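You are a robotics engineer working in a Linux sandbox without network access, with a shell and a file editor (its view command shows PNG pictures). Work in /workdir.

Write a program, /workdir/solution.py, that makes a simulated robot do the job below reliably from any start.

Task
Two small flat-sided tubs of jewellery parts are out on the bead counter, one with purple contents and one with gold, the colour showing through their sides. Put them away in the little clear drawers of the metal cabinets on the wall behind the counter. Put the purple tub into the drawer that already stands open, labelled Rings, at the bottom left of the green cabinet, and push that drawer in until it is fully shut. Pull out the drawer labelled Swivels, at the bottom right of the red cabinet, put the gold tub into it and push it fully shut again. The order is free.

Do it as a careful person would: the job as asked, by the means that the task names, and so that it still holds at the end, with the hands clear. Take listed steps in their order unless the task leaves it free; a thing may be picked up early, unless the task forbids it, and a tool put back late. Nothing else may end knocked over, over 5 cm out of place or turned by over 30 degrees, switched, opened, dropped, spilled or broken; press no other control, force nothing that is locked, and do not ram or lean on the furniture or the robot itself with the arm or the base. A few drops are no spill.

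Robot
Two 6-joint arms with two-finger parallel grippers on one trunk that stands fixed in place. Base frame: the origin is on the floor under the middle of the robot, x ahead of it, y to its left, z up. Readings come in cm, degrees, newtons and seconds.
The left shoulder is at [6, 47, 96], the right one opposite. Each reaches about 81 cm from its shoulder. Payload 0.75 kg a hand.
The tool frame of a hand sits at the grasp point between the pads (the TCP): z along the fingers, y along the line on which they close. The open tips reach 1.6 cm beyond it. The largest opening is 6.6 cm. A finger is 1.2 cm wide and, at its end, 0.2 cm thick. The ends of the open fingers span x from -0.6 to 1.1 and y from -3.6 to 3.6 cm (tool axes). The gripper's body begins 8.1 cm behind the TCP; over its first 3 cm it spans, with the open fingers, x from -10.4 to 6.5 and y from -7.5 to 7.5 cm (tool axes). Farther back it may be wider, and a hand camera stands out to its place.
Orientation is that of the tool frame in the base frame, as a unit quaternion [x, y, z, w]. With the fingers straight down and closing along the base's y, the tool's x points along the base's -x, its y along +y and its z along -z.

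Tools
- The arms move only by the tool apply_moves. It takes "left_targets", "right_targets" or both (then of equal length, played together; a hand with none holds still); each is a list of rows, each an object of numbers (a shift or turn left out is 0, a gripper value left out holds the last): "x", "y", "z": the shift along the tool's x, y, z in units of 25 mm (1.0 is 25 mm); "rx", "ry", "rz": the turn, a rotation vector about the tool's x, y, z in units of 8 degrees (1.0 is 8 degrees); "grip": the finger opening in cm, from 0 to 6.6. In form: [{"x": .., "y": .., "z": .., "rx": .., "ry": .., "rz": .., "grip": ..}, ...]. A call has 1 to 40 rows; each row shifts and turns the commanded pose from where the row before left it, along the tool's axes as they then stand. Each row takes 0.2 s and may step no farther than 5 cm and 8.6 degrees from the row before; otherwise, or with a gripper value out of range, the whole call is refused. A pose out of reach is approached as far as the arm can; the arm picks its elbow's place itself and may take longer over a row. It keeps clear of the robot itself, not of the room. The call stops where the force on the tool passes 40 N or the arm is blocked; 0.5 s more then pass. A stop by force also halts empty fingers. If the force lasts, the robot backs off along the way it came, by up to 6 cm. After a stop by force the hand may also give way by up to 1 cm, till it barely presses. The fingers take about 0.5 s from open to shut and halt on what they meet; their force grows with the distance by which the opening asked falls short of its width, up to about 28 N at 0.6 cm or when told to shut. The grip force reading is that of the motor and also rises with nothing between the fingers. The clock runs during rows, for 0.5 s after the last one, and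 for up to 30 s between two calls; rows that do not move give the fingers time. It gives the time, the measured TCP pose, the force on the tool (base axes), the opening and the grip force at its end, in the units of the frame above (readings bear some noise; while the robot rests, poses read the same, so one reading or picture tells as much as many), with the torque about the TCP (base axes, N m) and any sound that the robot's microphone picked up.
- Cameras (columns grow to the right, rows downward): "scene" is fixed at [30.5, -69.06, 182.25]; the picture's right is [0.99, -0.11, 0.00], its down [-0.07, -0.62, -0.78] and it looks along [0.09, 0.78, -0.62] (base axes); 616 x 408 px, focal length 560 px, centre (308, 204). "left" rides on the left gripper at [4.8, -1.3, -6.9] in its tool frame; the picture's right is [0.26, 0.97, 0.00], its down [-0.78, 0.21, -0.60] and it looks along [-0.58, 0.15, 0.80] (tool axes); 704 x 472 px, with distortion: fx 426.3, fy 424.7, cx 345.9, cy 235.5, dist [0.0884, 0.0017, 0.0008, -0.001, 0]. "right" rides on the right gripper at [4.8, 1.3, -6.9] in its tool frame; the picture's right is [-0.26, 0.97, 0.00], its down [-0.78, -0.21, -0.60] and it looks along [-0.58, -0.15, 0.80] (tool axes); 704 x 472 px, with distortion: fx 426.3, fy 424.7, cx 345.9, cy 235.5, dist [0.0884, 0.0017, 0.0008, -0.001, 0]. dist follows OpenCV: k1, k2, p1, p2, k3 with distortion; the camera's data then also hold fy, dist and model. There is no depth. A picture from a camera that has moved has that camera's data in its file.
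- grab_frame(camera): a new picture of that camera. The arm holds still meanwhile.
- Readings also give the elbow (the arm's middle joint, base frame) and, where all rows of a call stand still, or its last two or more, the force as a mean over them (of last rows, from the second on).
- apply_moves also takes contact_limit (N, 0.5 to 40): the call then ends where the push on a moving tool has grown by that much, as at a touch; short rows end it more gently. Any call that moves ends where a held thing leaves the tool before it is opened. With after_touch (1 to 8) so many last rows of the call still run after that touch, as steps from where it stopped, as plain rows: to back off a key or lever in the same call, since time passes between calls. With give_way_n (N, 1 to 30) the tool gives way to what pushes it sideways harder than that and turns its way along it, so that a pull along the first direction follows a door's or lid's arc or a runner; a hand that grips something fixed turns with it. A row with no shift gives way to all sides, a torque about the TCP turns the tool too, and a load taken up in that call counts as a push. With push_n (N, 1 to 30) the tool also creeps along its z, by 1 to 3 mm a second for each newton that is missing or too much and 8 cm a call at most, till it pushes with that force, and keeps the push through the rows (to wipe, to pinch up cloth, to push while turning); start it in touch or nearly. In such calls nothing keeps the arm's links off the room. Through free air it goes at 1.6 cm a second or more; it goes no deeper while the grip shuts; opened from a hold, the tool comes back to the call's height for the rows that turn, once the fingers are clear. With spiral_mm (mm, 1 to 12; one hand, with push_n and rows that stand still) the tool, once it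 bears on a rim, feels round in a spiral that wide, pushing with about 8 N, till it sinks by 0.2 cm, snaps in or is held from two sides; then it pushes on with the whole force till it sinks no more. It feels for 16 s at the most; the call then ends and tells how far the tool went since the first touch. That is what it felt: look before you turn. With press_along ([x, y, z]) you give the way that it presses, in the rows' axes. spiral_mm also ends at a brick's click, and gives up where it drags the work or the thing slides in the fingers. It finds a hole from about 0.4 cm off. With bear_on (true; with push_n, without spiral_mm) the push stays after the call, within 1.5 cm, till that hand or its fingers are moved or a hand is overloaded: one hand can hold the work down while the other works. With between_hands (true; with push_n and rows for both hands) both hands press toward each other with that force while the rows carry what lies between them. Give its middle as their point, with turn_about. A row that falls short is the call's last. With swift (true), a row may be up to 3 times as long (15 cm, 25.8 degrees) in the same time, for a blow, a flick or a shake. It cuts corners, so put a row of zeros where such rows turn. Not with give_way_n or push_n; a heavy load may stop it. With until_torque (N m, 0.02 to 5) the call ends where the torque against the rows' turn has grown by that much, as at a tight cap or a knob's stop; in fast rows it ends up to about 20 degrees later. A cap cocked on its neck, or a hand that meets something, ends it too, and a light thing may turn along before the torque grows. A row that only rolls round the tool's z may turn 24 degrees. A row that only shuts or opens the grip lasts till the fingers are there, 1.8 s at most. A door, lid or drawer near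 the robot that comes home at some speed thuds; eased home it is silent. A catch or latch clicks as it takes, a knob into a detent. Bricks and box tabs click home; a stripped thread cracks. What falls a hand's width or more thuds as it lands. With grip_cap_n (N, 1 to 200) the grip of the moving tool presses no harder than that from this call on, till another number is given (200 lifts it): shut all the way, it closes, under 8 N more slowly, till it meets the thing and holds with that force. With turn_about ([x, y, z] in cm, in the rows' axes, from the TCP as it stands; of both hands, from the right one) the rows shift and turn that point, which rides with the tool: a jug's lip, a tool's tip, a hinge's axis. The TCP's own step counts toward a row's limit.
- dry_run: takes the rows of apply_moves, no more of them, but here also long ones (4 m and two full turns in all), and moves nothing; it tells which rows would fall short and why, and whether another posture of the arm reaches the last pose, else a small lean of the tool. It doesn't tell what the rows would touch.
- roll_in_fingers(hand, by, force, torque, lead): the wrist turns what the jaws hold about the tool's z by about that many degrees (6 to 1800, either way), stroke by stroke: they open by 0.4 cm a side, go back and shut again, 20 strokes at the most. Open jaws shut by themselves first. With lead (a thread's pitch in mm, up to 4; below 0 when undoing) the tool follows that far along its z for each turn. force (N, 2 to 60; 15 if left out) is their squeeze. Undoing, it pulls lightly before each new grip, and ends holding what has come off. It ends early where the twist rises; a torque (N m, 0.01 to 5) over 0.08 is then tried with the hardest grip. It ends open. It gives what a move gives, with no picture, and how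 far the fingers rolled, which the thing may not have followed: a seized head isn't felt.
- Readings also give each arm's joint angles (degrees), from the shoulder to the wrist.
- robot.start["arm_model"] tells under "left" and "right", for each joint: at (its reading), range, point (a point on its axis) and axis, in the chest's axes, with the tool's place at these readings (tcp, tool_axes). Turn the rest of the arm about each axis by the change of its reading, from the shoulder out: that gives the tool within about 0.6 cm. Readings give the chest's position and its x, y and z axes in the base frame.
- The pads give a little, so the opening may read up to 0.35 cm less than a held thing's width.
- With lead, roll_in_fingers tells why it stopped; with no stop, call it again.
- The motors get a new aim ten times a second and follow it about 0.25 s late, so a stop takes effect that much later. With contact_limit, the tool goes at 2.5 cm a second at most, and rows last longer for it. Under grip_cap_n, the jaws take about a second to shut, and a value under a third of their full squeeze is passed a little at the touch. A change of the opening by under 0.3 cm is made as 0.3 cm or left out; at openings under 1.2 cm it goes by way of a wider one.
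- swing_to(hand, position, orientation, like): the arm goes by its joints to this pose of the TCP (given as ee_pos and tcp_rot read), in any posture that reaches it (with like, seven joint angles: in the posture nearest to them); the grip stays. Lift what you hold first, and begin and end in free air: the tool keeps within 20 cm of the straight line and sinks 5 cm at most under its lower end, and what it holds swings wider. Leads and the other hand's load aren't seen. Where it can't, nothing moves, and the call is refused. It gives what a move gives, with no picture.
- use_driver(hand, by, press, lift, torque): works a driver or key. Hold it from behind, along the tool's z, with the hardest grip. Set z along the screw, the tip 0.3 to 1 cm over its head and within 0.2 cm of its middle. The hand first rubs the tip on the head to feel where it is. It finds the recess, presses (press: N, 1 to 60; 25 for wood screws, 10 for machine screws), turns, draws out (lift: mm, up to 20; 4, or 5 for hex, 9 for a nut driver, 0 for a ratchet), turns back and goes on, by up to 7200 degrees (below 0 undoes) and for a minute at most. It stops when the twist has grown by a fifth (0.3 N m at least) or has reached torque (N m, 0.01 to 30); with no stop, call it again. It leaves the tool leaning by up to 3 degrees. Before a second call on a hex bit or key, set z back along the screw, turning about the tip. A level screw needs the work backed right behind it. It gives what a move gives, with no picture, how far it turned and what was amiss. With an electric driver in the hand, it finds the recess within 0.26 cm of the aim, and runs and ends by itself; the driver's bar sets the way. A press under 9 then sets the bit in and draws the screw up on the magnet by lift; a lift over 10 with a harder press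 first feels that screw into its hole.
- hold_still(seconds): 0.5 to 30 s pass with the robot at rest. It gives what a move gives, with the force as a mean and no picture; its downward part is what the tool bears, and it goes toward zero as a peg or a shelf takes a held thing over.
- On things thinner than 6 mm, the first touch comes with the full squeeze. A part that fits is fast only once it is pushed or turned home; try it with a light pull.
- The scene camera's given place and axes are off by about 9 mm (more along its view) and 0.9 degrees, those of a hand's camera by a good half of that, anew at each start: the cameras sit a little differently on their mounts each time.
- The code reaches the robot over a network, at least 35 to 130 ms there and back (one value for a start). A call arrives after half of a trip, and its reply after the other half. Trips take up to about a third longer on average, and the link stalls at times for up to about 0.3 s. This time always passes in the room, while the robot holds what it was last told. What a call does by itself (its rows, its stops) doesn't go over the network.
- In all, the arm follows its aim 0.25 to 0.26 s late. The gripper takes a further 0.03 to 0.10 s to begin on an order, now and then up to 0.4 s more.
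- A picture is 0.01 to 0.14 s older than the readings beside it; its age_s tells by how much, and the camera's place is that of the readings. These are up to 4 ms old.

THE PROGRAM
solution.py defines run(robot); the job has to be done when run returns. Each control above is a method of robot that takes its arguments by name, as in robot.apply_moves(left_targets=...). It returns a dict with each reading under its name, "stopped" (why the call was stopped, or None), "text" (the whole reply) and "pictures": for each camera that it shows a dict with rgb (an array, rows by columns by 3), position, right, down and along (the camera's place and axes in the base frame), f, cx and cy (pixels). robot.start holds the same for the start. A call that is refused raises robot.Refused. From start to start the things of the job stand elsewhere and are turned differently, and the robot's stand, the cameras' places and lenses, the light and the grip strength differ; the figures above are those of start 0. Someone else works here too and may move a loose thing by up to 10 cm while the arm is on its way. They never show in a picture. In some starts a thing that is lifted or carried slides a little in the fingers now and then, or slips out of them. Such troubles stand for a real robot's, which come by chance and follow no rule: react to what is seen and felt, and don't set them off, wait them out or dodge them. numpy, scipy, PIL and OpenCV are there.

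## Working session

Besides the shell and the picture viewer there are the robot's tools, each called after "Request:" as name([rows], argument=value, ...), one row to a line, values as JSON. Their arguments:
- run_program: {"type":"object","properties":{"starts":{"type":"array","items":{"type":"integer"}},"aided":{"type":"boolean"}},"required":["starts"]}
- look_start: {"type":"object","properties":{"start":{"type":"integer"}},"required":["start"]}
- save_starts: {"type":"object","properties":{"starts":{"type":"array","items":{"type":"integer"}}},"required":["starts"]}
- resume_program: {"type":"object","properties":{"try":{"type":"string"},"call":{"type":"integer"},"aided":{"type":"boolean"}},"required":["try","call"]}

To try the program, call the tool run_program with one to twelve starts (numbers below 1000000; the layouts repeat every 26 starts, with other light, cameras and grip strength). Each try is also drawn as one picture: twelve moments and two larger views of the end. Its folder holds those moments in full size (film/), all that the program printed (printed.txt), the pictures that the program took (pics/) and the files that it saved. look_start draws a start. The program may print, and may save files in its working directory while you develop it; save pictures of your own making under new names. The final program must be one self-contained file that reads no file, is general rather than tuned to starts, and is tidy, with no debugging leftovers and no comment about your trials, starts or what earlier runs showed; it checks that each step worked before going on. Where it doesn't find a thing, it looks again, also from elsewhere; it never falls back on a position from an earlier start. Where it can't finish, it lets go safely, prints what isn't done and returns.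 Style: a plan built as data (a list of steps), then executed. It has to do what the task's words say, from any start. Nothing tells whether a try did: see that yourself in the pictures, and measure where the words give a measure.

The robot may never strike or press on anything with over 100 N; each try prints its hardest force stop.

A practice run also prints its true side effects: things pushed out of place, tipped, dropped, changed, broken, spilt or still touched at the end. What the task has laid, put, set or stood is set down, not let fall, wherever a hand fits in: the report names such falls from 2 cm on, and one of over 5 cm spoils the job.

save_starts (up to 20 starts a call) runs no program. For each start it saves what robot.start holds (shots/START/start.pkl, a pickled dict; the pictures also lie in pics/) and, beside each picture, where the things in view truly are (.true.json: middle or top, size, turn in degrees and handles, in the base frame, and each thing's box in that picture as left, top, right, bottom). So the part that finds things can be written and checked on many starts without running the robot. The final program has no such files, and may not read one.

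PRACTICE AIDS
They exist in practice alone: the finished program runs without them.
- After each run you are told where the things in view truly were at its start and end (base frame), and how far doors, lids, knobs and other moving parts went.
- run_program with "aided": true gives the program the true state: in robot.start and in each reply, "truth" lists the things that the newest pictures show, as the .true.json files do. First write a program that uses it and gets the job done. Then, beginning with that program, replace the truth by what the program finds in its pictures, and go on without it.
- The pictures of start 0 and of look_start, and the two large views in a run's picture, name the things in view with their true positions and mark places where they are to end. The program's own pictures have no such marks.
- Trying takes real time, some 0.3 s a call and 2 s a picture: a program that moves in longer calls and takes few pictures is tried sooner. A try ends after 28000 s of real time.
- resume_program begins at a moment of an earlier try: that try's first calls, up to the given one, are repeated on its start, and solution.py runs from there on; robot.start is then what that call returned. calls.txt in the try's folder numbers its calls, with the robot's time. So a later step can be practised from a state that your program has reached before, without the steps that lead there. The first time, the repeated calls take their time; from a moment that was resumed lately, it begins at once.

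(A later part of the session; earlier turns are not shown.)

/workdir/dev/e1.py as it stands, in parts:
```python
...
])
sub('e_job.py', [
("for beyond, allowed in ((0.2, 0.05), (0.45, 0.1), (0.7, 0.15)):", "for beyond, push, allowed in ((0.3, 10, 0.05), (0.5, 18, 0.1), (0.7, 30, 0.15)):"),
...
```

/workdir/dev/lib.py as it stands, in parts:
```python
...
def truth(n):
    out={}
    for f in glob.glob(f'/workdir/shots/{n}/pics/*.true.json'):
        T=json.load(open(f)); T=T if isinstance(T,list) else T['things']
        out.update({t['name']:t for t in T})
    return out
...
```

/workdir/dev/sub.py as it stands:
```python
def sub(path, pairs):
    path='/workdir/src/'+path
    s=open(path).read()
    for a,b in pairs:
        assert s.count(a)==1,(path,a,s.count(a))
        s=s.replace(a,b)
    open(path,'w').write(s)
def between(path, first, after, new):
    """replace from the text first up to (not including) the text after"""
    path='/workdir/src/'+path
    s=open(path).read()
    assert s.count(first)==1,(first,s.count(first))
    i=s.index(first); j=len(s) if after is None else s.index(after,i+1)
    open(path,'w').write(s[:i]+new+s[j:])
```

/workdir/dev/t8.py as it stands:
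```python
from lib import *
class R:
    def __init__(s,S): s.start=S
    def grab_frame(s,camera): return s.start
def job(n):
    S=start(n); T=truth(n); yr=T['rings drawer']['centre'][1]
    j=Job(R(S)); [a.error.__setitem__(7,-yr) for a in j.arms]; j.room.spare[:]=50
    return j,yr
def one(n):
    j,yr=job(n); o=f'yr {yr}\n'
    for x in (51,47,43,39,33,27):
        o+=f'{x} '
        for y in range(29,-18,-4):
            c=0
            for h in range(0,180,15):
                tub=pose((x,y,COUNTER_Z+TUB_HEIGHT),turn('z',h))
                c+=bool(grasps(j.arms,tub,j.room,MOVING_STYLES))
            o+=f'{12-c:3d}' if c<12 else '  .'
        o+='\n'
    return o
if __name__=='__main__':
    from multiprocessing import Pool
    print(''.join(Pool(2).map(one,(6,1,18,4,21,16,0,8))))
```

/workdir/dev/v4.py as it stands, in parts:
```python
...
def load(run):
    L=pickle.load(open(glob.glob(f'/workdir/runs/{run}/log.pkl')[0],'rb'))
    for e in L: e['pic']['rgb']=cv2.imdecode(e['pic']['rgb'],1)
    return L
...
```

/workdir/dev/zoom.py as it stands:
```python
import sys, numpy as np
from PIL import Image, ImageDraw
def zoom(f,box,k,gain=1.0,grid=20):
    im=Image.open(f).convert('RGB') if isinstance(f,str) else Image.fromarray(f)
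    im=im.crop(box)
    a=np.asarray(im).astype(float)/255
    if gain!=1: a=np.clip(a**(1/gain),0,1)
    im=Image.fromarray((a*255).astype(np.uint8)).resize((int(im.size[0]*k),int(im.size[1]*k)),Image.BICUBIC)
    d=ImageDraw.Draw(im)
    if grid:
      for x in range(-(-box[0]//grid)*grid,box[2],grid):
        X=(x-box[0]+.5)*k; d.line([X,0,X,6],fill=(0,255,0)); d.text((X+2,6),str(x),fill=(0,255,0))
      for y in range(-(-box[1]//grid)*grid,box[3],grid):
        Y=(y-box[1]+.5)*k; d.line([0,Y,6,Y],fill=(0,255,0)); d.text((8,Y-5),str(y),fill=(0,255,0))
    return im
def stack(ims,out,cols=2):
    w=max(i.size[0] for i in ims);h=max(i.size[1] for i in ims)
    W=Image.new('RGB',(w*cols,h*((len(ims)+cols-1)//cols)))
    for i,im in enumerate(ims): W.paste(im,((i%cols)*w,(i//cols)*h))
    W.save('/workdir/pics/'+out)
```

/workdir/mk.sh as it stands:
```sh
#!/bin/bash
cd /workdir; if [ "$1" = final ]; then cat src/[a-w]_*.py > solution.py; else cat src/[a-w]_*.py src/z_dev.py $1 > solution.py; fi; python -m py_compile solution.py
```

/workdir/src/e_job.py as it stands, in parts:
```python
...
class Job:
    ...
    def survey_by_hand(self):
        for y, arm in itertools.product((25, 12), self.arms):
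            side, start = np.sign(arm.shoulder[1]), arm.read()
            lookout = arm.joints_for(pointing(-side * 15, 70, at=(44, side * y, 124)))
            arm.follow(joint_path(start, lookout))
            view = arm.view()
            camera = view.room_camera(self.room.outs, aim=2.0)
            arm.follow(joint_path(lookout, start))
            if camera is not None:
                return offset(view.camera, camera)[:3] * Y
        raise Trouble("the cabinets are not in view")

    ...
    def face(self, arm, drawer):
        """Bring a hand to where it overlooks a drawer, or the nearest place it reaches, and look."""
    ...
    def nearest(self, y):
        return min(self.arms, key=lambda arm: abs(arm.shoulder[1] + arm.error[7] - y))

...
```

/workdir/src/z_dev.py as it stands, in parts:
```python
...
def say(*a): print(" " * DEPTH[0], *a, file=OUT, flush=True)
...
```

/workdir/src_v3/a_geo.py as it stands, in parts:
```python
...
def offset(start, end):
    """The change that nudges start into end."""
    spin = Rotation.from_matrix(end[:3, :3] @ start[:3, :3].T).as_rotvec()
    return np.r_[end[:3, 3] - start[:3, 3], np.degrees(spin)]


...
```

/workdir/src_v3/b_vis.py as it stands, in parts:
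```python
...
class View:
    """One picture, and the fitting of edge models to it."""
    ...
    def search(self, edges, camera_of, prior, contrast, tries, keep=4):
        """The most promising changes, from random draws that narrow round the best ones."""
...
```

```bash
cd /workdir && for s in 38 39 40 41 42 43; do echo == $s; awk '/> shut/{f=1} /> pull|> rest/{f=0} f' runs/020_start$s/dev.txt | grep -v "grip 0\|tub \[" | cut -c1-150; done; grep -n -A12 "slipped" runs/020_start40/dev.txt | cut -c1-150 | head -40
```

```text
== 38
 > shut Rings
  #9 t64 locate Rings 11.46 n378 0.69 corr [-0.03  0.03 -0.03 -0.04  0.13  0.06]
  STOP stopped in row 25 (right hand): the force on the tool changed by as much as was asked; the commanded pose now lies on the row's line, as far al
  touch miss [ 0.26 -0.08  0.18  0.12 -0.65  0.29] F [6.1, 5.5, 2.4] tip [ 65.52  -0.04 101.86]
     TRUE rings drawer -0.0
  #10 t83 locate Rings -0.01 n177 0.71 corr [-0.05  0.05 -0.09  0.11  0.1   0.21]
 > shut Swivels
  #24 t176 locate Swivels 11.33 n461 0.72 corr [ 0.06 -0.   -0.01  0.   -0.   -0.03]
  STOP stopped in row 26 (left hand): the force on the tool changed by as much as was asked; the commanded pose now lies on the row's line, as far alo
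  touch miss [ 0.39  0.37  0.35  0.17 -0.61  0.25] F [-0.4, -1.0, 0.9] tip [ 65.33  13.62 101.71]
     TRUE swivels drawer -0.0
  #25 t195 locate Swivels -0.0 n165 0.77 corr [ 0.06  0.03  0.07 -0.16  0.04  0.08]
== 39
 > shut Rings
  #9 t65 locate Rings 11.32 n440 0.70 corr [-0.02  0.02 -0.01 -0.    0.06  0.01]
  STOP stopped in row 28 (right hand): the force on the tool changed by as much as was asked; the commanded pose now lies on the row's line, as far al
  TEXT heard: thud
  touch miss [ 0.27  0.07  0.22 -0.12 -0.18  0.35] F [6.8, 8.2, 1.3] tip [ 65.51  -0.18 101.83]
     TRUE rings drawer -0.0
  #10 t86 locate Rings -0.01 n193 0.71 corr [-0.07  0.15 -0.15 -0.16  0.18  0.37]
 > shut Swivels
  #24 t175 locate Swivels 11.49 n443 0.71 corr [ 0.03  0.02  0.01 -0.02 -0.    0.06]
  STOP stopped in row 25 (left hand): the force on the tool changed by as much as was asked; the commanded pose now lies on the row's line, as far alo
  touch miss [ 0.26  0.03  0.08 -0.25 -0.33 -0.14] F [-0.2, -1.1, 1.0] tip [ 65.41  13.98 102.02]
     TRUE swivels drawer -0.0
  #25 t194 locate Swivels -0.01 n166 0.75 corr [-0.03 -0.05 -0.08  0.15  0.09 -0.06]
== 40
 > shut Rings
  #18 t136 locate Rings 11.46 n434 0.71 corr [ 0.01  0.05  0.02  0.04 -0.03  0.15]
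  settle miss [-0.07  0.   -0.31  0.59  0.27 -0.45]
  STOP stopped in row 20 (right hand): the force on the tool changed by as much as was asked; the commanded pose now lies on the row's line, as far al
  touch miss [ 0.5  -0.15  0.14 -0.12 -0.24  0.  ] F [2.7, 1.5, 0.7] tip [ 65.13   0.15 101.98]
     TRUE rings drawer 0.24
  #19 t155 locate Rings 0.24 n141 0.64 corr [-0.09  0.08 -0.03  0.04  0.14  0.03]
  STOP stopped in row 29 (right hand): the force on the tool changed by as much as was asked; the commanded pose now lies on the row's line, as far al
  touch miss [ 0.48 -0.1   0.06 -0.36 -0.65  0.52] F [-5.2, -1.2, 1.1] tip [ 65.34   0.09 102.05]
     TRUE rings drawer -0.0
  #20 t170 locate Rings 0.01 n142 0.65 corr [ 0.    0.   -0.02 -0.04  0.04 -0.02]
 > shut Swivels
  #34 t244 locate Swivels 11.48 n461 0.69 corr [ 0.02 -0.01  0.    0.11  0.03 -0.01]
  STOP stopped in row 19 (right hand): the force on the tool changed by as much as was asked; the commanded pose now lies on the row's line, as far al
  touch miss [ 0.49 -0.18 -0.04 -0.14 -0.13 -0.15] F [9.8, 10.4, 1.9] tip [ 65.23  14.19 102.12]
     TRUE swivels drawer 0.21
  #35 t262 locate Swivels 0.23 n151 0.73 corr [-0.06  0.1  -0.04  0.03  0.12  0.08]
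  settle miss [ 0.22  0.13 -0.35 -0.1   0.    0.1 ]
  STOP stopped in row 22 (right hand): the force on the tool changed by as much as was asked; the commanded pose now lies on the row's line, as far al
  TEXT heard: thud
  touch miss [ 0.54  0.16  0.05  0.12 -0.33  0.36] F [-3.2, -4.4, -1.9] tip [ 65.38  13.83 102.02]
     TRUE swivels drawer -0.0
  #36 t276 locate Swivels 0.01 n158 0.73 corr [ 0.   -0.01 -0.01 -0.06  0.03 -0.03]
== 41
 > shut Rings
  #9 t66 locate Rings 11.48 n480 0.71 corr [ 0.02 -0.    0.    0.01 -0.01 -0.03]
  settle miss [-0.16  0.02 -0.37  0.09  0.52  0.24]
  STOP stopped in row 26 (left hand): the force on the tool changed by as much as was asked; the commanded pose now lies on the row's line, as far alo
  TEXT heard: thud
  touch miss [ 0.23  0.02  0.05  0.39 -0.66 -0.77] F [6.5, -9.4, 5.2] tip [ 65.4   -0.   102.06]
     TRUE rings drawer -0.0
  #10 t85 locate Rings 0.01 n185 0.75 corr [-0.06 -0.05 -0.09 -0.02  0.22 -0.03]
 > shut Swivels
  #24 t163 locate Swivels 11.5 n455 0.72 corr [ 0.02 -0.02 -0.01  0.01  0.03 -0.05]
  STOP stopped in row 25 (left hand): the force on the tool changed by as much as was asked; the commanded pose now lies on the row's line, as far alo
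  touch miss [ 0.3  -0.    0.06  0.46 -0.72 -0.18] F [-4.3, 1.4, 0.0] tip [ 65.33  14.   102.04]
     TRUE swivels drawer -0.0
  #25 t182 locate Swivels 0.01 n135 0.69 corr [-0.05 -0.01 -0.01  0.03  0.09 -0.04]
== 42
 > shut Rings
  #9 t60 locate Rings 11.44 n478 0.71 corr [ 0.01 -0.01  0.01 -0.01  0.02  0.03]
  settle miss [-0.07 -0.02 -0.33  0.42  0.08  0.1 ]
  STOP stopped in row 22 (left hand): the force on the tool changed by as much as was asked; the commanded pose now lies on the row's line, as far alo
  touch miss [ 0.7   0.1   0.4  -0.76 -0.42  0.19] F [-4.0, 4.7, -2.0] tip [ 65.07  -0.06 101.64]
     TRUE rings drawer 0.25
  #10 t78 locate Rings 0.26 n183 0.65 corr [ 0.05  0.07  0.13 -0.12 -0.1   0.16]
  STOP stopped in row 29 (left hand): the force on the tool passed its limit at 40 N (the readings are from after the stop); the commanded pose is now
  touch miss [ 0.62  0.21 -0.01 -0.38 -0.8  -0.19] F [-1.1, 0.6, -0.1] tip [ 65.34  -0.16 102.04]
     TRUE rings drawer -0.0
  #11 t94 locate Rings 0.0 n191 0.74 corr [ 0.02  0.01 -0.02  0.    0.07  0.  ]
 > shut Swivels
  #25 t164 locate Swivels 11.49 n455 0.72 corr [ 0.01  0.01  0.02 -0.01 -0.02  0.06]
  STOP stopped in row 11 (left hand): the force on the tool changed by as much as was asked; the commanded pose now lies on the row's line, as far alo
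  touch miss [ 1.02 -0.14  0.23  0.62 -0.41 -0.48] F [-0.9, 1.1, 0.3] tip [ 64.61  14.14 101.88]
     TRUE swivels drawer 0.69
  #26 t179 locate Swivels 0.69 n139 0.67 corr [-0.02 -0.01  0.04 -0.11  0.07  0.04]
  settle miss [ 0.17  0.19  0.31 -0.32 -0.54  0.47]
  STOP stopped in row 26 (left hand): the force on the tool changed by as much as was asked; the commanded pose now lies on the row's line, as far alo
  touch miss [ 0.5  -0.03  0.03 -0.02 -0.04 -0.16] F [-3.2, 1.0, 1.1] tip [ 65.33  14.03 102.1 ]
     TRUE swivels drawer -0.0
  #27 t193 locate Swivels 0.0 n154 0.73 corr [-0.01 -0.   -0.03 -0.07  0.12  0.02]
== 43
 > shut Rings
  #11 t73 locate Rings 11.5 n542 0.73 corr [ 0.01  0.01 -0.01 -0.02  0.04  0.08]
  STOP stopped in row 29 (left hand): the force on the tool changed by as much as was asked; the commanded pose now lies on the row's line, as far alo
  touch miss [ 0.28  0.16  0.3  -0.43 -0.49 -0.24] F [0.1, -0.2, -0.2] tip [ 65.49  -0.11 101.74]
     TRUE rings drawer -0.0
  #12 t94 locate Rings 0.01 n211 0.67 corr [-0.04 -0.06 -0.06 -0.19  0.2  -0.  ]
 > shut Swivels
  #26 t166 locate Swivels 11.43 n534 0.73 corr [-0.01 -0.   -0.02 -0.02  0.09  0.03]
  settle miss [-0.15  0.05 -0.31 -0.22  0.4  -0.19]
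  STOP stopped in row 24 (left hand): the force on the tool changed by as much as was asked; the commanded pose now lies on the row's line, as far alo
  touch miss [ 0.27  0.05 -0.01  0.13 -0.61 -0.17] F [-2.3, 1.3, -0.3] tip [ 65.35  13.95 102.12]
     TRUE swivels drawer -0.0
  #27 t184 locate Swivels 0.01 n147 0.72 corr [-0.07 -0.01  0.07 -0.06  0.02  0.01]
18:   !  the tub slipped out of the fingers
19:  !  the tub slipped out of the fingers
20- > recover
21- > stow purple Rings
22-  > lies_in right Rings
23-      TRUE rings tub [36.4 -2.3 89.1] yaw 34.0 tilt 90
24-   #4 t46 locate Rings 11.45 n412 0.69 corr [-0.04 -0.01 -0.    0.02 -0.06  0.05]
25-   #4 lid n18 0.21 change [ 2.07  0.    0.1  -0.01 -0.35  0.09] at [ 62.45   0.   101.55] h0 s0
26-  > find purple
27-   #5 scene tubs [40.15  7.11 88.66] h8 s0 upright gold
28-   #6 right tubs [40.18  7.93 88.79] h8 s0 upright None [35.84 -0.69 89.2 ] h135 s90 on end purple
29-  > pull Rings
30-   #7 t62 locate Rings 11.45 n419 0.69 corr [ 0.02 -0.02 -0.    0.05 -0.01 -0.09]
31-  choose right style (44, -0.8) h-56 cost 0.05 STAGE upright[30.    0.   88.65] h180 s0
```

```bash
cd /workdir && cp src_v3/*.py src/ && cat > dev/x_hand.py <<'EOF'

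# force the survey by hand
_rc = View.room_camera
def _room_camera(s, outs, aim):
    r = None if aim < 1 else _rc(s, outs, aim)
    say("room_camera", aim, None if r is None else offset(s.camera, r))
    return r
View.room_camera = _room_camera
EOF
./mk.sh dev/x_hand.py
```

```text
(no output)
```

Request:
run_program(starts=[58,60,44,45], aided=true)

```text
start 58: the program ran to its end; ended at 557 s after 79 calls; force stops 0; side effects: none; picture: runs/021_start58/film.png
truly, at the start (base frame, cm): rings tub middle [34.3, -35.3, 87.4], turned -162.0 degrees; rings compartment top [59.6, -32.8, 98.8], turned -90.0 degrees; rings drawer middle [61.4, -32.8, 100.4], slid to 11.5 (shut 0.0, open 11.5); swivels drawer middle [72.9, -18.8, 100.4], slid to 0.0 (shut 0.0, open 11.5); swivels tub middle [30.1, -19.5, 87.4], turned -180.0 degrees; spare jar cap middle [38.0, 41.0, 94.1], turned -90.0 degrees; glass gravel jar cap middle [38.0, 53.0, 94.1], turned -90.0 degrees; spare jar middle [38.0, 41.0, 90.2], turned -90.0 degrees; glass gravel jar middle [38.0, 53.0, 90.2], turned -90.0 degrees; bead jar cap middle [38.0, 65.0, 94.1], turned -90.0 degrees; measuring jug middle [51.5, 55.0, 93.2], turned 0.0 degrees; bead jar middle [38.0, 65.0, 90.2], turned -90.0 degrees; sequin bowl middle [38.0, 27.1, 88.8], turned 0.0 degrees; suckers tub middle [70.1, -32.8, 126.7], turned -95.0 degrees; portion cup middle [36.0, -5.9, 89.3], turned 0.0 degrees; crimps tub middle [70.1, 44.4, 100.3], turned -90.0 degrees
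truly, at the end (base frame, cm): rings tub middle [34.3, -35.3, 87.4], turned -162.0 degrees; rings compartment top [59.6, -32.8, 98.8], turned -90.0 degrees; rings drawer middle [61.4, -32.8, 100.4], slid to 11.5 (shut 0.0, open 11.5); swivels drawer middle [72.9, -18.8, 100.4], slid to 0.0 (shut 0.0, open 11.5); swivels tub middle [30.1, -19.5, 87.4], turned -180.0 degrees; kettle lid middle [41.1, -63.5, 107.5], turned to -0.0 degrees (shut 0.0, open 82.0); glass gravel jar cap middle [38.0, 53.0, 94.1], turned -90.0 degrees; spare jar cap middle [38.0, 41.0, 94.1], turned -90.0 degrees; glass gravel jar middle [38.0, 53.0, 90.2], turned -90.0 degrees; spare jar middle [38.0, 41.0, 90.2], turned -90.0 degrees; measuring jug middle [51.5, 55.0, 93.2], turned 0.0 degrees; kettle middle [41.0, -66.3, 97.4], turned -90.0 degrees; bead jar middle [38.0, 65.0, 90.2], turned -90.0 degrees; sequin bowl middle [38.0, 27.1, 88.8], turned 0.0 degrees; kettle switch middle [31.3, -68.7, 89.8], turned to 0.0 degrees (shut 0.0, open 14.0); kettle base middle [41.0, -63.2, 87.1], turned -90.0 degrees
truly, parts that move: rings drawer slides from 0 (shut) to 115 (open) mm: 115 at the start, 115 to 115 on the way, 115 at the end; swivels drawer slides from 0 (shut) to 115 (open) mm: 0 at the start, 0 to 0 on the way, 0 at the end; moons drawer slides from 0 (shut) to 115 (open) mm: 0 at the start, 0 to 0 on the way, 0 at the end; cameos drawer slides from 0 (shut) to 115 (open) mm: -0 at the start, -0 to -0 on the way, -0 at the end; tacks drawer slides from 0 (shut) to 115 (open) mm: 0 at the start, 0 to 0 on the way, 0 at the end; cubes drawer slides from 0 (shut) to 115 (open) mm: 0 at the start, 0 to 0 on the way, 0 at the end; lockets drawer slides from 0 (shut) to 115 (open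) mm: 0 at the start, 0 to 0 on the way, 0 at the end; tiles drawer slides from 0 (shut) to 115 (open) mm: -0 at the start, -0 to -0 on the way, -0 at the end
Trying to find the cabinets: the cabinets are not in view.
Trying to find the cabinets: the cabinets are not in view.
Trying to find the cabinets: the cabinets are not in view.
Trying to find the cabinets: the cabinets are not in view.
Trying to find the cabinets: the cabinets are not in view.
Trying to find the cabinets: the cabinets are not in view.
Not done: find the cabinets; put the purple tub into the Rings drawer; shut the Rings drawer; pull out the Swivels drawer; put the gold tub into the Swivels drawer; shut the Swivels drawer.

start 60: the program ran to its end; ended at 248 s after 133 calls; force stops 0; side effects: none; picture: runs/021_start60/film.png
truly, at the start (base frame, cm): rings tub middle [32.0, 14.2, 87.4], turned 178.0 degrees; rings compartment top [59.6, 17.2, 98.8], turned -90.0 degrees; rings drawer middle [61.4, 17.2, 100.4], slid to 11.5 (shut 0.0, open 11.5); swivels drawer middle [72.9, 31.2, 100.4], slid to 0.0 (shut 0.0, open 11.5); swivels tub middle [36.8, 24.7, 87.4], turned 34.0 degrees; kettle lid middle [41.1, -13.5, 107.5], turned to -0.0 degrees (shut 0.0, open 82.0); kettle middle [41.0, -16.3, 97.4], turned -90.0 degrees; portion cup middle [39.3, 40.0, 89.3], turned 0.0 degrees; portion cup middle [39.3, 49.0, 89.3], turned 0.0 degrees
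truly, at the end (base frame, cm): rings tub middle [71.0, 17.1, 100.3], turned 92.0 degrees; rings drawer middle [72.9, 17.2, 100.4], slid to -0.0 (shut 0.0, open 11.5); swivels drawer middle [72.9, 31.2, 100.4], slid to -0.0 (shut 0.0, open 11.5); swivels tub middle [70.2, 31.2, 100.3], turned -90.0 degrees; swivels compartment top [71.1, 31.2, 98.8], turned -90.0 degrees; portion cup middle [39.3, 49.0, 89.3], turned 0.0 degrees; portion cup middle [39.3, 40.0, 89.3], turned 0.0 degrees; kettle lid middle [41.1, -13.5, 107.5], turned to -0.0 degrees (shut 0.0, open 82.0); sequin spoon middle [39.3, 59.0, 86.7], turned 0.0 degrees; kettle middle [41.0, -16.3, 97.4], turned -90.0 degrees; discs drawer middle [72.9, 47.6, 120.2], slid to 0.0 (shut 0.0, open 11.5); nibs drawer middle [72.9, 47.6, 126.8], slid to 0.0 (shut 0.0, open 11.5); cords drawer middle [72.9, 47.6, 113.6], slid to -0.0 (shut 0.0, open 11.5); tubes drawer middle [72.9, 55.8, 120.2], slid to -0.0 (shut 0.0, open 11.5); drops drawer middle [72.9, 39.4, 120.2], slid to 0.0 (shut 0.0, open 11.5); staples drawer middle [72.9, 55.8, 126.8], slid to 0.0 (shut 0.0, open 11.5)
truly, parts that move: rings drawer slides from 0 (shut) to 115 (open) mm: 115 at the start, -0 to 115 on the way, -0 at the end; swivels drawer slides from 0 (shut) to 115 (open) mm: 0 at the start, 0 to 115 on the way, -0 at the end; kettle lid turns from 0 (shut) to 82 (open) degrees: -0 at the start, -0 to -0 on the way, -0 at the end; numbers drawer slides from 0 (shut) to 115 (open) mm: -0 at the start, -0 to -0 on the way, -0 at the end; bugles drawer slides from 0 (shut) to 115 (open) mm: -0 at the start, -0 to -0 on the way, -0 at the end; suckers drawer slides from 0 (shut) to 115 (open) mm: 0 at the start, 0 to 0 on the way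, 0 at the end; crowns drawer slides from 0 (shut) to 115 (open) mm: 0 at the start, 0 to 0 on the way, 0 at the end; axles drawer slides from 0 (shut) to 115 (open) mm: 0 at the start, 0 to 0 on the way, 0 at the end
Trying to put the purple tub into the Rings drawer: the tub slipped out of the fingers.
Both tubs are put away and both drawers are shut.

start 44: the program ran to its end; ended at 214 s after 117 calls; force stops 2, the hardest at 40 N; side effects: none; picture: runs/021_start44/film.png
truly, at the start (base frame, cm): rings tub middle [29.4, -15.7, 87.4], turned 170.0 degrees; rings compartment top [59.6, -12.8, 98.8], turned -90.0 degrees; rings drawer middle [61.4, -12.8, 100.4], slid to 11.5 (shut 0.0, open 11.5); swivels drawer middle [72.9, 1.2, 100.4], slid to 0.0 (shut 0.0, open 11.5); swivels tub middle [34.9, -6.0, 87.4], turned -103.0 degrees; kettle lid middle [41.1, -43.5, 107.5], turned to -0.0 degrees (shut 0.0, open 82.0); kettle middle [41.0, -46.3, 97.4], turned -90.0 degrees; kettle switch middle [31.3, -48.7, 89.8], turned to 0.0 degrees (shut 0.0, open 14.0); spare jar cap middle [38.0, 61.0, 94.1], turned -90.0 degrees; spare jar middle [38.0, 61.0, 90.2], turned -90.0 degrees; kettle base middle [41.0, -43.2, 87.1], turned -90.0 degrees; sequin bowl middle [48.7, 43.0, 88.8], turned 0.0 degrees; glass gravel jar cap middle [38.0, 73.0, 94.1], turned -90.0 degrees; glass gravel jar middle [38.0, 73.0, 90.2], turned -90.0 degrees; sequin spoon middle [46.7, 29.0, 86.7], turned 0.0 degrees; frames tub middle [70.1, -45.6, 113.5], turned -94.0 degrees
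truly, at the end (base frame, cm): rings tub middle [71.2, -13.0, 100.3], turned -89.0 degrees; rings drawer middle [72.9, -12.8, 100.4], slid to -0.0 (shut 0.0, open 11.5); swivels drawer middle [72.9, 1.2, 100.4], slid to -0.0 (shut 0.0, open 11.5); swivels tub middle [70.2, 0.5, 100.3], turned -91.0 degrees; swivels compartment top [71.1, 1.2, 98.8], turned -90.0 degrees; kettle lid middle [41.1, -43.5, 107.5], turned to -0.0 degrees (shut 0.0, open 82.0); kettle middle [41.0, -46.3, 97.4], turned -90.0 degrees; spare jar cap middle [38.0, 61.0, 94.1], turned -90.0 degrees; kettle switch middle [31.3, -48.7, 89.8], turned to 0.0 degrees (shut 0.0, open 14.0); spare jar middle [38.0, 61.0, 90.2], turned -90.0 degrees; kettle base middle [41.0, -43.2, 87.1], turned -90.0 degrees; sequin bowl middle [48.7, 43.0, 88.8], turned 0.0 degrees; glass gravel jar cap middle [38.0, 73.0, 94.1], turned -90.0 degrees; moons tub middle [70.1, 42.2, 120.1], turned -93.0 degrees; washers tub middle [70.1, 42.2, 126.7], turned -91.0 degrees; berries tub middle [70.1, -45.6, 120.1], turned -87.0 degrees
truly, parts that move: rings drawer slides from 0 (shut) to 115 (open) mm: 115 at the start, -0 to 115 on the way, -0 at the end; swivels drawer slides from 0 (shut) to 115 (open) mm: 0 at the start, 0 to 113.4 on the way, -0 at the end; kettle lid turns from 0 (shut) to 82 (open) degrees: -0 at the start, -0 to -0 on the way, -0 at the end; kettle switch turns from 0 (shut) to 14 (open) degrees: 0 at the start, 0 to 0 on the way, 0 at the end; tubes drawer slides from 0 (shut) to 115 (open) mm: -0 at the start, -0 to -0 on the way, -0 at the end; snow drawer slides from 0 (shut) to 115 (open) mm: -0 at the start, -0 to -0 on the way, -0 at the end; wax drawer slides from 0 (shut) to 115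 (open) mm: 0 at the start, 0 to 0 on the way, 0 at the end; crowns drawer slides from 0 (shut) to 115 (open) mm: 0 at the start, 0 to 0 on the way, 0 at the end
Both tubs are put away and both drawers are shut.

start 45: the program ran to its end; ended at 238 s after 116 calls; force stops 2, the hardest at 40 N; side effects: none; picture: runs/021_start45/film.png
truly, at the start (base frame, cm): rings tub middle [29.8, -8.7, 87.4], turned 92.0 degrees; rings compartment top [59.6, -2.8, 98.8], turned -90.0 degrees; rings drawer middle [61.4, -2.8, 100.4], slid to 11.5 (shut 0.0, open 11.5); swivels drawer middle [72.9, 11.2, 100.4], slid to 0.0 (shut 0.0, open 11.5); swivels tub middle [39.9, 3.2, 87.4], turned 154.0 degrees; kettle lid middle [41.1, -33.5, 107.5], turned to -0.0 degrees (shut 0.0, open 82.0); kettle middle [41.0, -36.3, 97.4], turned -90.0 degrees; kettle switch middle [31.3, -38.7, 89.8], turned to 0.0 degrees (shut 0.0, open 14.0); sequin bowl middle [47.3, 53.0, 88.8], turned 0.0 degrees; spare jar cap middle [38.0, 71.0, 94.1], turned -90.0 degrees; kettle base middle [41.0, -33.2, 87.1], turned -90.0 degrees; sequin spoon middle [45.3, 39.0, 86.7], turned 0.0 degrees; portion cup middle [45.3, 29.0, 89.3], turned 0.0 degrees; spare jar middle [38.0, 71.0, 90.2], turned -90.0 degrees; lockets tub middle [70.1, 44.0, 113.5], turned -88.0 degrees; seals tub middle [70.1, -43.8, 113.5], turned -87.0 degrees
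truly, at the end (base frame, cm): rings tub middle [71.6, -2.4, 100.3], turned 94.0 degrees; rings drawer middle [72.9, -2.8, 100.4], slid to -0.0 (shut 0.0, open 11.5); swivels drawer middle [72.9, 11.2, 100.4], slid to -0.0 (shut 0.0, open 11.5); swivels tub middle [70.7, 11.2, 100.3], turned 90.0 degrees; swivels compartment top [71.1, 11.2, 98.8], turned -90.0 degrees; kettle lid middle [41.1, -33.5, 107.5], turned to -0.0 degrees (shut 0.0, open 82.0); kettle middle [41.0, -36.3, 97.4], turned -90.0 degrees; kettle switch middle [31.3, -38.7, 89.8], turned to 0.0 degrees (shut 0.0, open 14.0); spare jar cap middle [38.0, 71.0, 94.1], turned -90.0 degrees; sequin bowl middle [47.3, 53.0, 88.8], turned 0.0 degrees; moons tub middle [70.1, 52.2, 120.1], turned -93.0 degrees; sequin spoon middle [45.3, 39.0, 86.7], turned 0.0 degrees; tacks tub middle [70.1, 44.0, 126.7], turned -92.0 degrees; washers tub middle [70.1, 52.2, 126.7], turned -91.0 degrees; lockets tub middle [70.1, 44.0, 113.5], turned -88.0 degrees; cameos tub middle [70.1, 52.2, 113.5], turned -89.0 degrees
truly, parts that move: rings drawer slides from 0 (shut) to 115 (open) mm: 115 at the start, -0 to 115 on the way, -0 at the end; swivels drawer slides from 0 (shut) to 115 (open) mm: 0 at the start, 0 to 115 on the way, -0 at the end; kettle lid turns from 0 (shut) to 82 (open) degrees: -0 at the start, -0 to -0 on the way, -0 at the end; kettle switch turns from 0 (shut) to 14 (open) degrees: 0 at the start, 0 to 0 on the way, 0 at the end; snow drawer slides from 0 (shut) to 115 (open) mm: -0 at the start, -0 to -0 on the way, -0 at the end; wax drawer slides from 0 (shut) to 115 (open) mm: 0 at the start, 0 to 0 on the way, 0 at the end; suns drawer slides from 0 (shut) to 115 (open) mm: 0 at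 the start, 0 to 0 on the way, 0 at the end; crowns drawer slides from 0 (shut) to 115 (open) mm: 0 at the start, 0 to 0 on the way, 0 at the end
Both tubs are put away and both drawers are shut.
```

```bash
cd /workdir && grep -h room_camera runs/021_*/dev.txt | head -8; for s in 60 44 45; do grep room_camera runs/021_start$s/dev.txt; echo; done; cat > dev/m1.py <<'EOF'
import pickle, cv2, numpy as np, sys
L = pickle.load(open(f'/workdir/runs/{sys.argv[1]}/log.pkl','rb'))
ims=[cv2.resize(cv2.imdecode(L[int(i)]['pic']['rgb'],1)[...,::-1],(528,354)) for i in sys.argv[2].split(',')]
while len(ims)%2: ims.append(ims[0]*0)
cv2.imwrite('/workdir/pics/m.png', np.vstack([np.hstack(ims[i:i+2]) for i in range(0,len(ims),2)]))
EOF
python dev/m1.py 021_start58 0,1,2,3
```

```text
  room_camera 0.6 None
  room_camera 2.0 [ 0.93 12.91 -0.65  2.13  1.53  1.37]
  room_camera 0.6 None
  room_camera 2.0 None
  room_camera 2.0 [ 0.52  1.87 -0.56  2.89  2.2  -1.1 ]
  room_camera 0.6 None
  room_camera 2.0 None
  room_camera 2.0 None
  room_camera 0.6 None
  room_camera 2.0 [  0.04 -16.8   -0.21  -2.78   1.14   1.09]

  room_camera 0.6 None
  room_camera 2.0 [ 0.93 12.91 -0.65  2.13  1.53  1.37]

  room_camera 0.6 None
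  room_camera 2.0 None
  room_camera 2.0 [ 0.52  1.87 -0.56  2.89  2.2  -1.1 ]
```

View /workdir/pics/m.png

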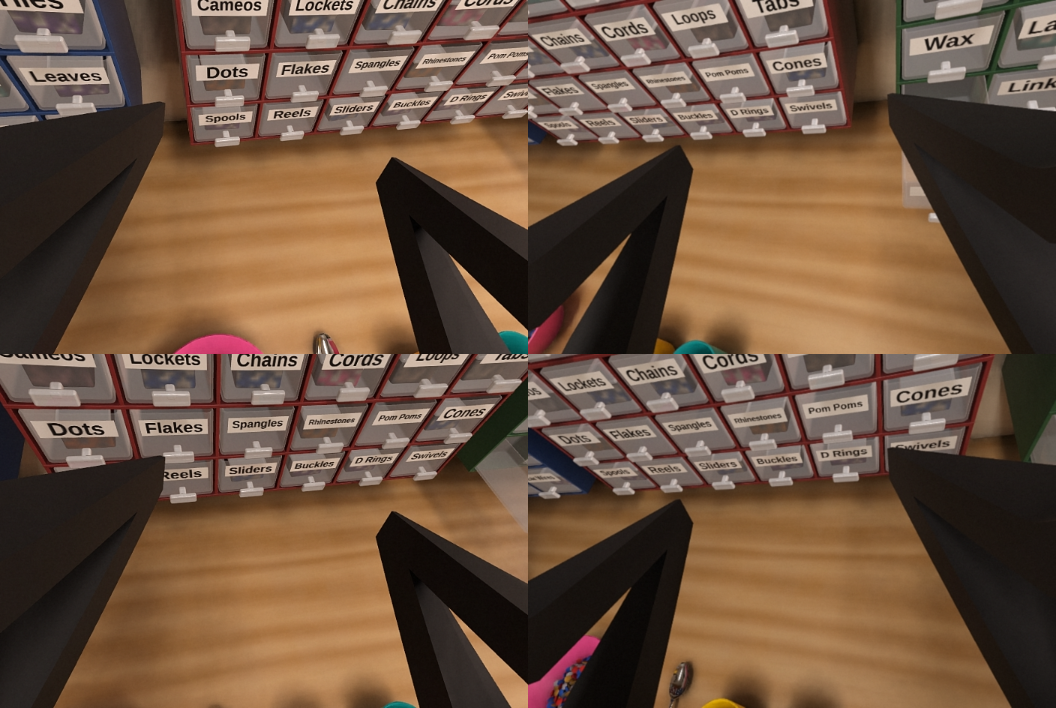

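```bash
cd /workdir/dev && python - <<'EOF'
from sub import *
sub('e_job.py', [("itertools.product((25, 12), self.arms)", "itertools.product((25, 12, 38, 31, 18), self.arms)")])
EOF
cat >> x_hand.py <<'EOF'
PLAN = PLAN[:1] + [("face", lambda job: job.face(job.nearest(0), "Rings"))] + PLAN[-1:]
EOF
cd .. && ./mk.sh dev/x_hand.py
```

```text
(no output)
```

Request:
run_program(starts=[58,53], aided=true)

```text
start 58: the program ran to its end; ended at 157 s after 22 calls; force stops 0; side effects: none; picture: runs/022_start58/film.png
truly, at the start (base frame, cm): rings tub middle [34.3, -35.3, 87.4], turned -162.0 degrees; rings compartment top [59.6, -32.8, 98.8], turned -90.0 degrees; rings drawer middle [61.4, -32.8, 100.4], slid to 11.5 (shut 0.0, open 11.5); swivels drawer middle [72.9, -18.8, 100.4], slid to 0.0 (shut 0.0, open 11.5); swivels tub middle [30.1, -19.5, 87.4], turned -180.0 degrees; spare jar cap middle [38.0, 41.0, 94.1], turned -90.0 degrees; glass gravel jar cap middle [38.0, 53.0, 94.1], turned -90.0 degrees; spare jar middle [38.0, 41.0, 90.2], turned -90.0 degrees; glass gravel jar middle [38.0, 53.0, 90.2], turned -90.0 degrees; bead jar cap middle [38.0, 65.0, 94.1], turned -90.0 degrees; measuring jug middle [51.5, 55.0, 93.2], turned 0.0 degrees; bead jar middle [38.0, 65.0, 90.2], turned -90.0 degrees; sequin bowl middle [38.0, 27.1, 88.8], turned 0.0 degrees; suckers tub middle [70.1, -32.8, 126.7], turned -95.0 degrees; portion cup middle [36.0, -5.9, 89.3], turned 0.0 degrees; crimps tub middle [70.1, 44.4, 100.3], turned -90.0 degrees
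truly, at the end (base frame, cm): rings tub middle [34.3, -35.3, 87.4], turned -162.0 degrees; rings compartment top [59.6, -32.8, 98.8], turned -90.0 degrees; rings drawer middle [61.4, -32.8, 100.4], slid to 11.5 (shut 0.0, open 11.5); swivels drawer middle [72.9, -18.8, 100.4], slid to 0.0 (shut 0.0, open 11.5); swivels tub middle [30.1, -19.5, 87.4], turned -180.0 degrees; spare jar cap middle [38.0, 41.0, 94.1], turned -90.0 degrees; glass gravel jar cap middle [38.0, 53.0, 94.1], turned -90.0 degrees; spare jar middle [38.0, 41.0, 90.2], turned -90.0 degrees; glass gravel jar middle [38.0, 53.0, 90.2], turned -90.0 degrees; measuring jug middle [51.5, 55.0, 93.2], turned 0.0 degrees; bead jar middle [38.0, 65.0, 90.2], turned -90.0 degrees; sequin bowl middle [38.0, 27.1, 88.8], turned 0.0 degrees; ferrules tub middle [70.1, -49.2, 133.3], turned -89.0 degrees; caps tub middle [70.1, -41.0, 133.3], turned -89.0 degrees; dice tub middle [70.1, 44.4, 113.5], turned -86.0 degrees; boats drawer middle [72.9, -49.2, 120.2], slid to 0.0 (shut 0.0, open 11.5)
truly, parts that move: rings drawer slides from 0 (shut) to 115 (open) mm: 115 at the start, 115 to 115 on the way, 115 at the end; swivels drawer slides from 0 (shut) to 115 (open) mm: 0 at the start, 0 to 0 on the way, 0 at the end; moons drawer slides from 0 (shut) to 115 (open) mm: 0 at the start, 0 to 0 on the way, 0 at the end; cameos drawer slides from 0 (shut) to 115 (open) mm: -0 at the start, -0 to -0 on the way, -0 at the end; tacks drawer slides from 0 (shut) to 115 (open) mm: 0 at the start, 0 to 0 on the way, 0 at the end; cubes drawer slides from 0 (shut) to 115 (open) mm: 0 at the start, 0 to 0 on the way, 0 at the end; lockets drawer slides from 0 (shut) to 115 (open) mm: 0 at the start, 0 to 0 on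 the way, 0 at the end; tiles drawer slides from 0 (shut) to 115 (open) mm: -0 at the start, -0 to -0 on the way, -0 at the end
Both tubs are put away and both drawers are shut.

start 53: the program ran to its end; ended at 66 s after 10 calls; force stops 0; side effects: none; picture: runs/022_start53/film.png
truly, at the start (base frame, cm): rings tub middle [32.5, -21.7, 87.4], turned 173.0 degrees; rings compartment top [59.6, -22.8, 98.8], turned -90.0 degrees; rings drawer middle [61.4, -22.8, 100.4], slid to 11.5 (shut 0.0, open 11.5); swivels drawer middle [72.9, -8.8, 100.4], slid to 0.0 (shut 0.0, open 11.5); swivels tub middle [28.0, -12.3, 87.4], turned -165.0 degrees; spare jar cap middle [38.0, 51.0, 94.1], turned -90.0 degrees; glass gravel jar cap middle [38.0, 63.0, 94.1], turned -90.0 degrees; spare jar middle [38.0, 51.0, 90.2], turned -90.0 degrees; glass gravel jar middle [38.0, 63.0, 90.2], turned -90.0 degrees; sequin bowl middle [41.6, 33.0, 88.8], turned 0.0 degrees; measuring jug middle [51.5, 65.0, 93.2], turned 0.0 degrees; bead jar cap middle [38.0, 75.0, 94.1], turned -90.0 degrees; kettle lid middle [41.1, -53.5, 107.5], turned to -0.0 degrees (shut 0.0, open 82.0); bead jar middle [38.0, 75.0, 90.2], turned -90.0 degrees; sequin spoon middle [39.6, 19.0, 86.7], turned 0.0 degrees; tiles drawer middle [72.9, 46.2, 113.6], slid to -0.0 (shut 0.0, open 11.5)
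truly, at the end (base frame, cm): rings tub middle [32.5, -21.7, 87.4], turned 173.0 degrees; rings compartment top [59.6, -22.8, 98.8], turned -90.0 degrees; rings drawer middle [61.4, -22.8, 100.4], slid to 11.5 (shut 0.0, open 11.5); swivels drawer middle [72.9, -8.8, 100.4], slid to 0.0 (shut 0.0, open 11.5); swivels tub middle [28.0, -12.3, 87.4], turned -165.0 degrees; kettle lid middle [41.1, -53.5, 107.5], turned to -0.0 degrees (shut 0.0, open 82.0); spare jar cap middle [38.0, 51.0, 94.1], turned -90.0 degrees; glass gravel jar cap middle [38.0, 63.0, 94.1], turned -90.0 degrees; spare jar middle [38.0, 51.0, 90.2], turned -90.0 degrees; kettle middle [41.0, -56.3, 97.4], turned -90.0 degrees; glass gravel jar middle [38.0, 63.0, 90.2], turned -90.0 degrees; sequin bowl middle [41.6, 33.0, 88.8], turned 0.0 degrees; kettle base middle [41.0, -53.2, 87.1], turned -90.0 degrees; measuring jug middle [51.5, 65.0, 93.2], turned 0.0 degrees; bead jar cap middle [38.0, 75.0, 94.1], turned -90.0 degrees; flowers tub middle [70.1, -47.4, 120.1], turned -90.0 degrees
truly, parts that move: rings drawer slides from 0 (shut) to 115 (open) mm: 115 at the start, 115 to 115 on the way, 115 at the end; swivels drawer slides from 0 (shut) to 115 (open) mm: 0 at the start, 0 to 0 on the way, 0 at the end; kettle lid turns from 0 (shut) to 82 (open) degrees: -0 at the start, -0 to -0 on the way, -0 at the end; tiles drawer slides from 0 (shut) to 115 (open) mm: -0 at the start, -0 to -0 on the way, -0 at the end; tacks drawer slides from 0 (shut) to 115 (open) mm: 0 at the start, 0 to 0 on the way, 0 at the end; cubes drawer slides from 0 (shut) to 115 (open) mm: 0 at the start, 0 to 0 on the way, 0 at the end; staples drawer slides from 0 (shut) to 115 (open) mm: 0 at the start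, 0 to 0 on the way, 0 at the end; bobbins drawer slides from 0 (shut) to 115 (open) mm: -0 at the start, -0 to -0 on the way, -0 at the end
Both tubs are put away and both drawers are shut.
```

```bash
cd /workdir && cat runs/022_start*/dev.txt | cut -c1-140; python - <<'EOF'
import glob,re,numpy as np
for d in sorted(glob.glob('/workdir/runs/0[12]*_start*/dev.txt')):
    last={}; slip=False; 
    for l in open(d):
        if 'grip 0' in l: slip=True
        m=re.search(r'TRUE (\w+) tub \[(.*?)\] yaw (\S+)',l)
        if m:
            p=np.array(m.group(2).split(),float); n=m.group(1)
            if n in last and abs(p[2]-87.4)<.2 and abs(last[n][2]-87.4)<.2 and np.linalg.norm(p-last[n])>1.5: print(d.split('/')[3], n, last[n], p, 'after a grip' if slip else 'before any grip')
            last[n]=p
EOF
```

```text
 > survey
     TRUE rings tub [32.5  1.1 87.4] yaw 173.0 tilt 0
     TRUE rings drawer 11.5
     TRUE swivels drawer 0.0
     TRUE swivels tub [28.  10.5 87.4] yaw -165.0 tilt 0
  room_camera 0.6 None
  room_camera 2.0 None
  room_camera 2.0 [ 0.43 22.8  -0.23 -3.62 -0.59  0.04]
 #2 t60 locate Rings 11.48 n427 0.70 corr [ 0.47 -0.28 -0.02 -3.8  -0.37  0.13]
 > rest
 > survey
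     TRUE rings tub [34.3 -2.5 87.4] yaw -162.0 tilt 0
     TRUE rings drawer 11.5
     TRUE swivels drawer 0.0
     TRUE swivels tub [30.1 13.3 87.4] yaw -180.0 tilt 0
  room_camera 0.6 None
  room_camera 2.0 None
  room_camera 2.0 None
  room_camera 2.0 None
  room_camera 2.0 None
  room_camera 2.0 None
  room_camera 2.0 [ 0.08 31.68 -0.1   3.55  0.5   0.01]
 #6 t150 locate Rings 11.47 n419 0.69 corr [ 0.11 -0.05 -0.6   2.77  2.19 -1.88]
 > rest
011_start14 rings [33.9 -0.7 87.4] [32.6 -9.  87.4] before any grip
012_start21 swivels [34.8  7.4 87.4] [37.4 -1.1 87.4] after a grip
015_start11 rings [30.4  6.8 87.4] [25.1 16.2 87.4] after a grip
015_start18 rings [29.4 -2.9 87.4] [28.3 -8.2 87.4] after a grip
018_start0 rings [39.1 -6.3 87.4] [ 42.7 -10.   87.4] before any grip
018_start28 swivels [36.2 20.2 87.4] [33.  24.3 87.4] after a grip
018_start6 swivels [30.1 13.3 87.4] [29.8 19.1 87.4] after a grip
019_start25 rings [30.8 -1.7 87.4] [ 30.7 -10.2  87.4] before any grip
019_start27 swivels [28.  10.5 87.4] [27.3 17.2 87.4] after a grip
```

```bash
cd /workdir/dev && cat lib.py; cat t15.py; ls ../shots | head -40 | tr '\n' ' '
```

```text
import pickle,time,json,glob,sys
from zoom import *
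for f in sorted(glob.glob('/workdir/src/[a-w]_*.py')): exec(compile(open(f).read(),f,'exec'))
np.set_printoptions(precision=2,suppress=True,linewidth=170)
def truth(n):
    out={}
    for f in glob.glob(f'/workdir/shots/{n}/pics/*.true.json'):
        T=json.load(open(f)); T=T if isinstance(T,list) else T['things']
        out.update({t['name']:t for t in T})
    return out
def start(n): return pickle.load(open(f'/workdir/shots/{n}/start.pkl','rb'))
def overlay(v,pts,gain=1.4,col=(0,255,0),im=None):
    if im is None:
        im=((np.asarray(v.picture['rgb'])/255.)**(1/gain)*255).astype(np.uint8); im[v.free==0]=im[v.free==0]*.7
    for p in pts[v.sees(pts)]: cv2.circle(im,tuple((p*16).astype(int).tolist()),14,col,-1,cv2.LINE_AA,4)
    return im
def shown(edges,cam):
    f=np.einsum("nij,nj->ni",edges["faces"],cam[:3,3]-edges["point"])>0
    return edges[f[:,0]!=f[:,1]]
from t8 import *
for n in (4,1):
    j,yr=job(n); print('yr',yr)
    for x in (60,56,52,48,44):
        o=f'{x} '
        for y in range(26,-16,-4):
            c=0
            for h in range(0,180,15):
                tub=pose((x,y,COUNTER_Z+TUB_HEIGHT),turn('z',h))
                c+=bool(grasps(j.arms,tub,j.room,MOVING_STYLES))
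            o+=f'{c:3d}'
        print(o)
0 1 10 11 12 13 14 15 16 17 18 19 2 20 21 22 23 24 25 3 4 5 6 7 8 9 
```

```bash
cd /workdir/dev && cat t8.py | head -40; python - <<'EOF'
from lib import *
T=truth(0)
for k in ('portion cup','kettle','kettle base','rings tub'): print(T.get(k))
EOF
```

```text
from lib import *
class R:
    def __init__(s,S): s.start=S
    def grab_frame(s,camera): return s.start
def job(n):
    S=start(n); T=truth(n); yr=T['rings drawer']['centre'][1]
    j=Job(R(S)); [a.error.__setitem__(7,-yr) for a in j.arms]; j.room.spare[:]=50
    return j,yr
def one(n):
    j,yr=job(n); o=f'yr {yr}\n'
    for x in (51,47,43,39,33,27):
        o+=f'{x} '
        for y in range(29,-18,-4):
            c=0
            for h in range(0,180,15):
                tub=pose((x,y,COUNTER_Z+TUB_HEIGHT),turn('z',h))
                c+=bool(grasps(j.arms,tub,j.room,MOVING_STYLES))
            o+=f'{12-c:3d}' if c<12 else '  .'
        o+='\n'
    return o
if __name__=='__main__':
    from multiprocessing import Pool
    print(''.join(Pool(2).map(one,(6,1,18,4,21,16,0,8))))
{'name': 'portion cup', 'centre': [36.0, 46.8, 89.3], 'size': [6.8, 6.6, 6.5], 'yaw': 0.0, 'tilt': 0, 'foot_top_z': [86.0, 92.5], 'box': [452, 103, 533, 187]}
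{'name': 'kettle', 'centre': [41.0, -21.3, 97.4], 'size': [21.9, 15.6, 19.6], 'yaw': -90.0, 'tilt': 0, 'foot_top_z': [87.6, 107.2], 'handles': [[41.0, -30.7, 98.9]]}
{'name': 'kettle base', 'centre': [41.0, -18.2, 87.1], 'size': [17.9, 17.9, 2.3], 'yaw': -90.0, 'tilt': 0, 'foot_top_z': [86.0, 88.3]}
{'name': 'rings tub', 'centre': [39.1, 5.9, 87.4], 'size': [4.7, 6.3, 2.8], 'yaw': 98.0, 'tilt': 0, 'foot_top_z': [86.0, 88.7], 'box': [0, -14, 90, 64]}
```

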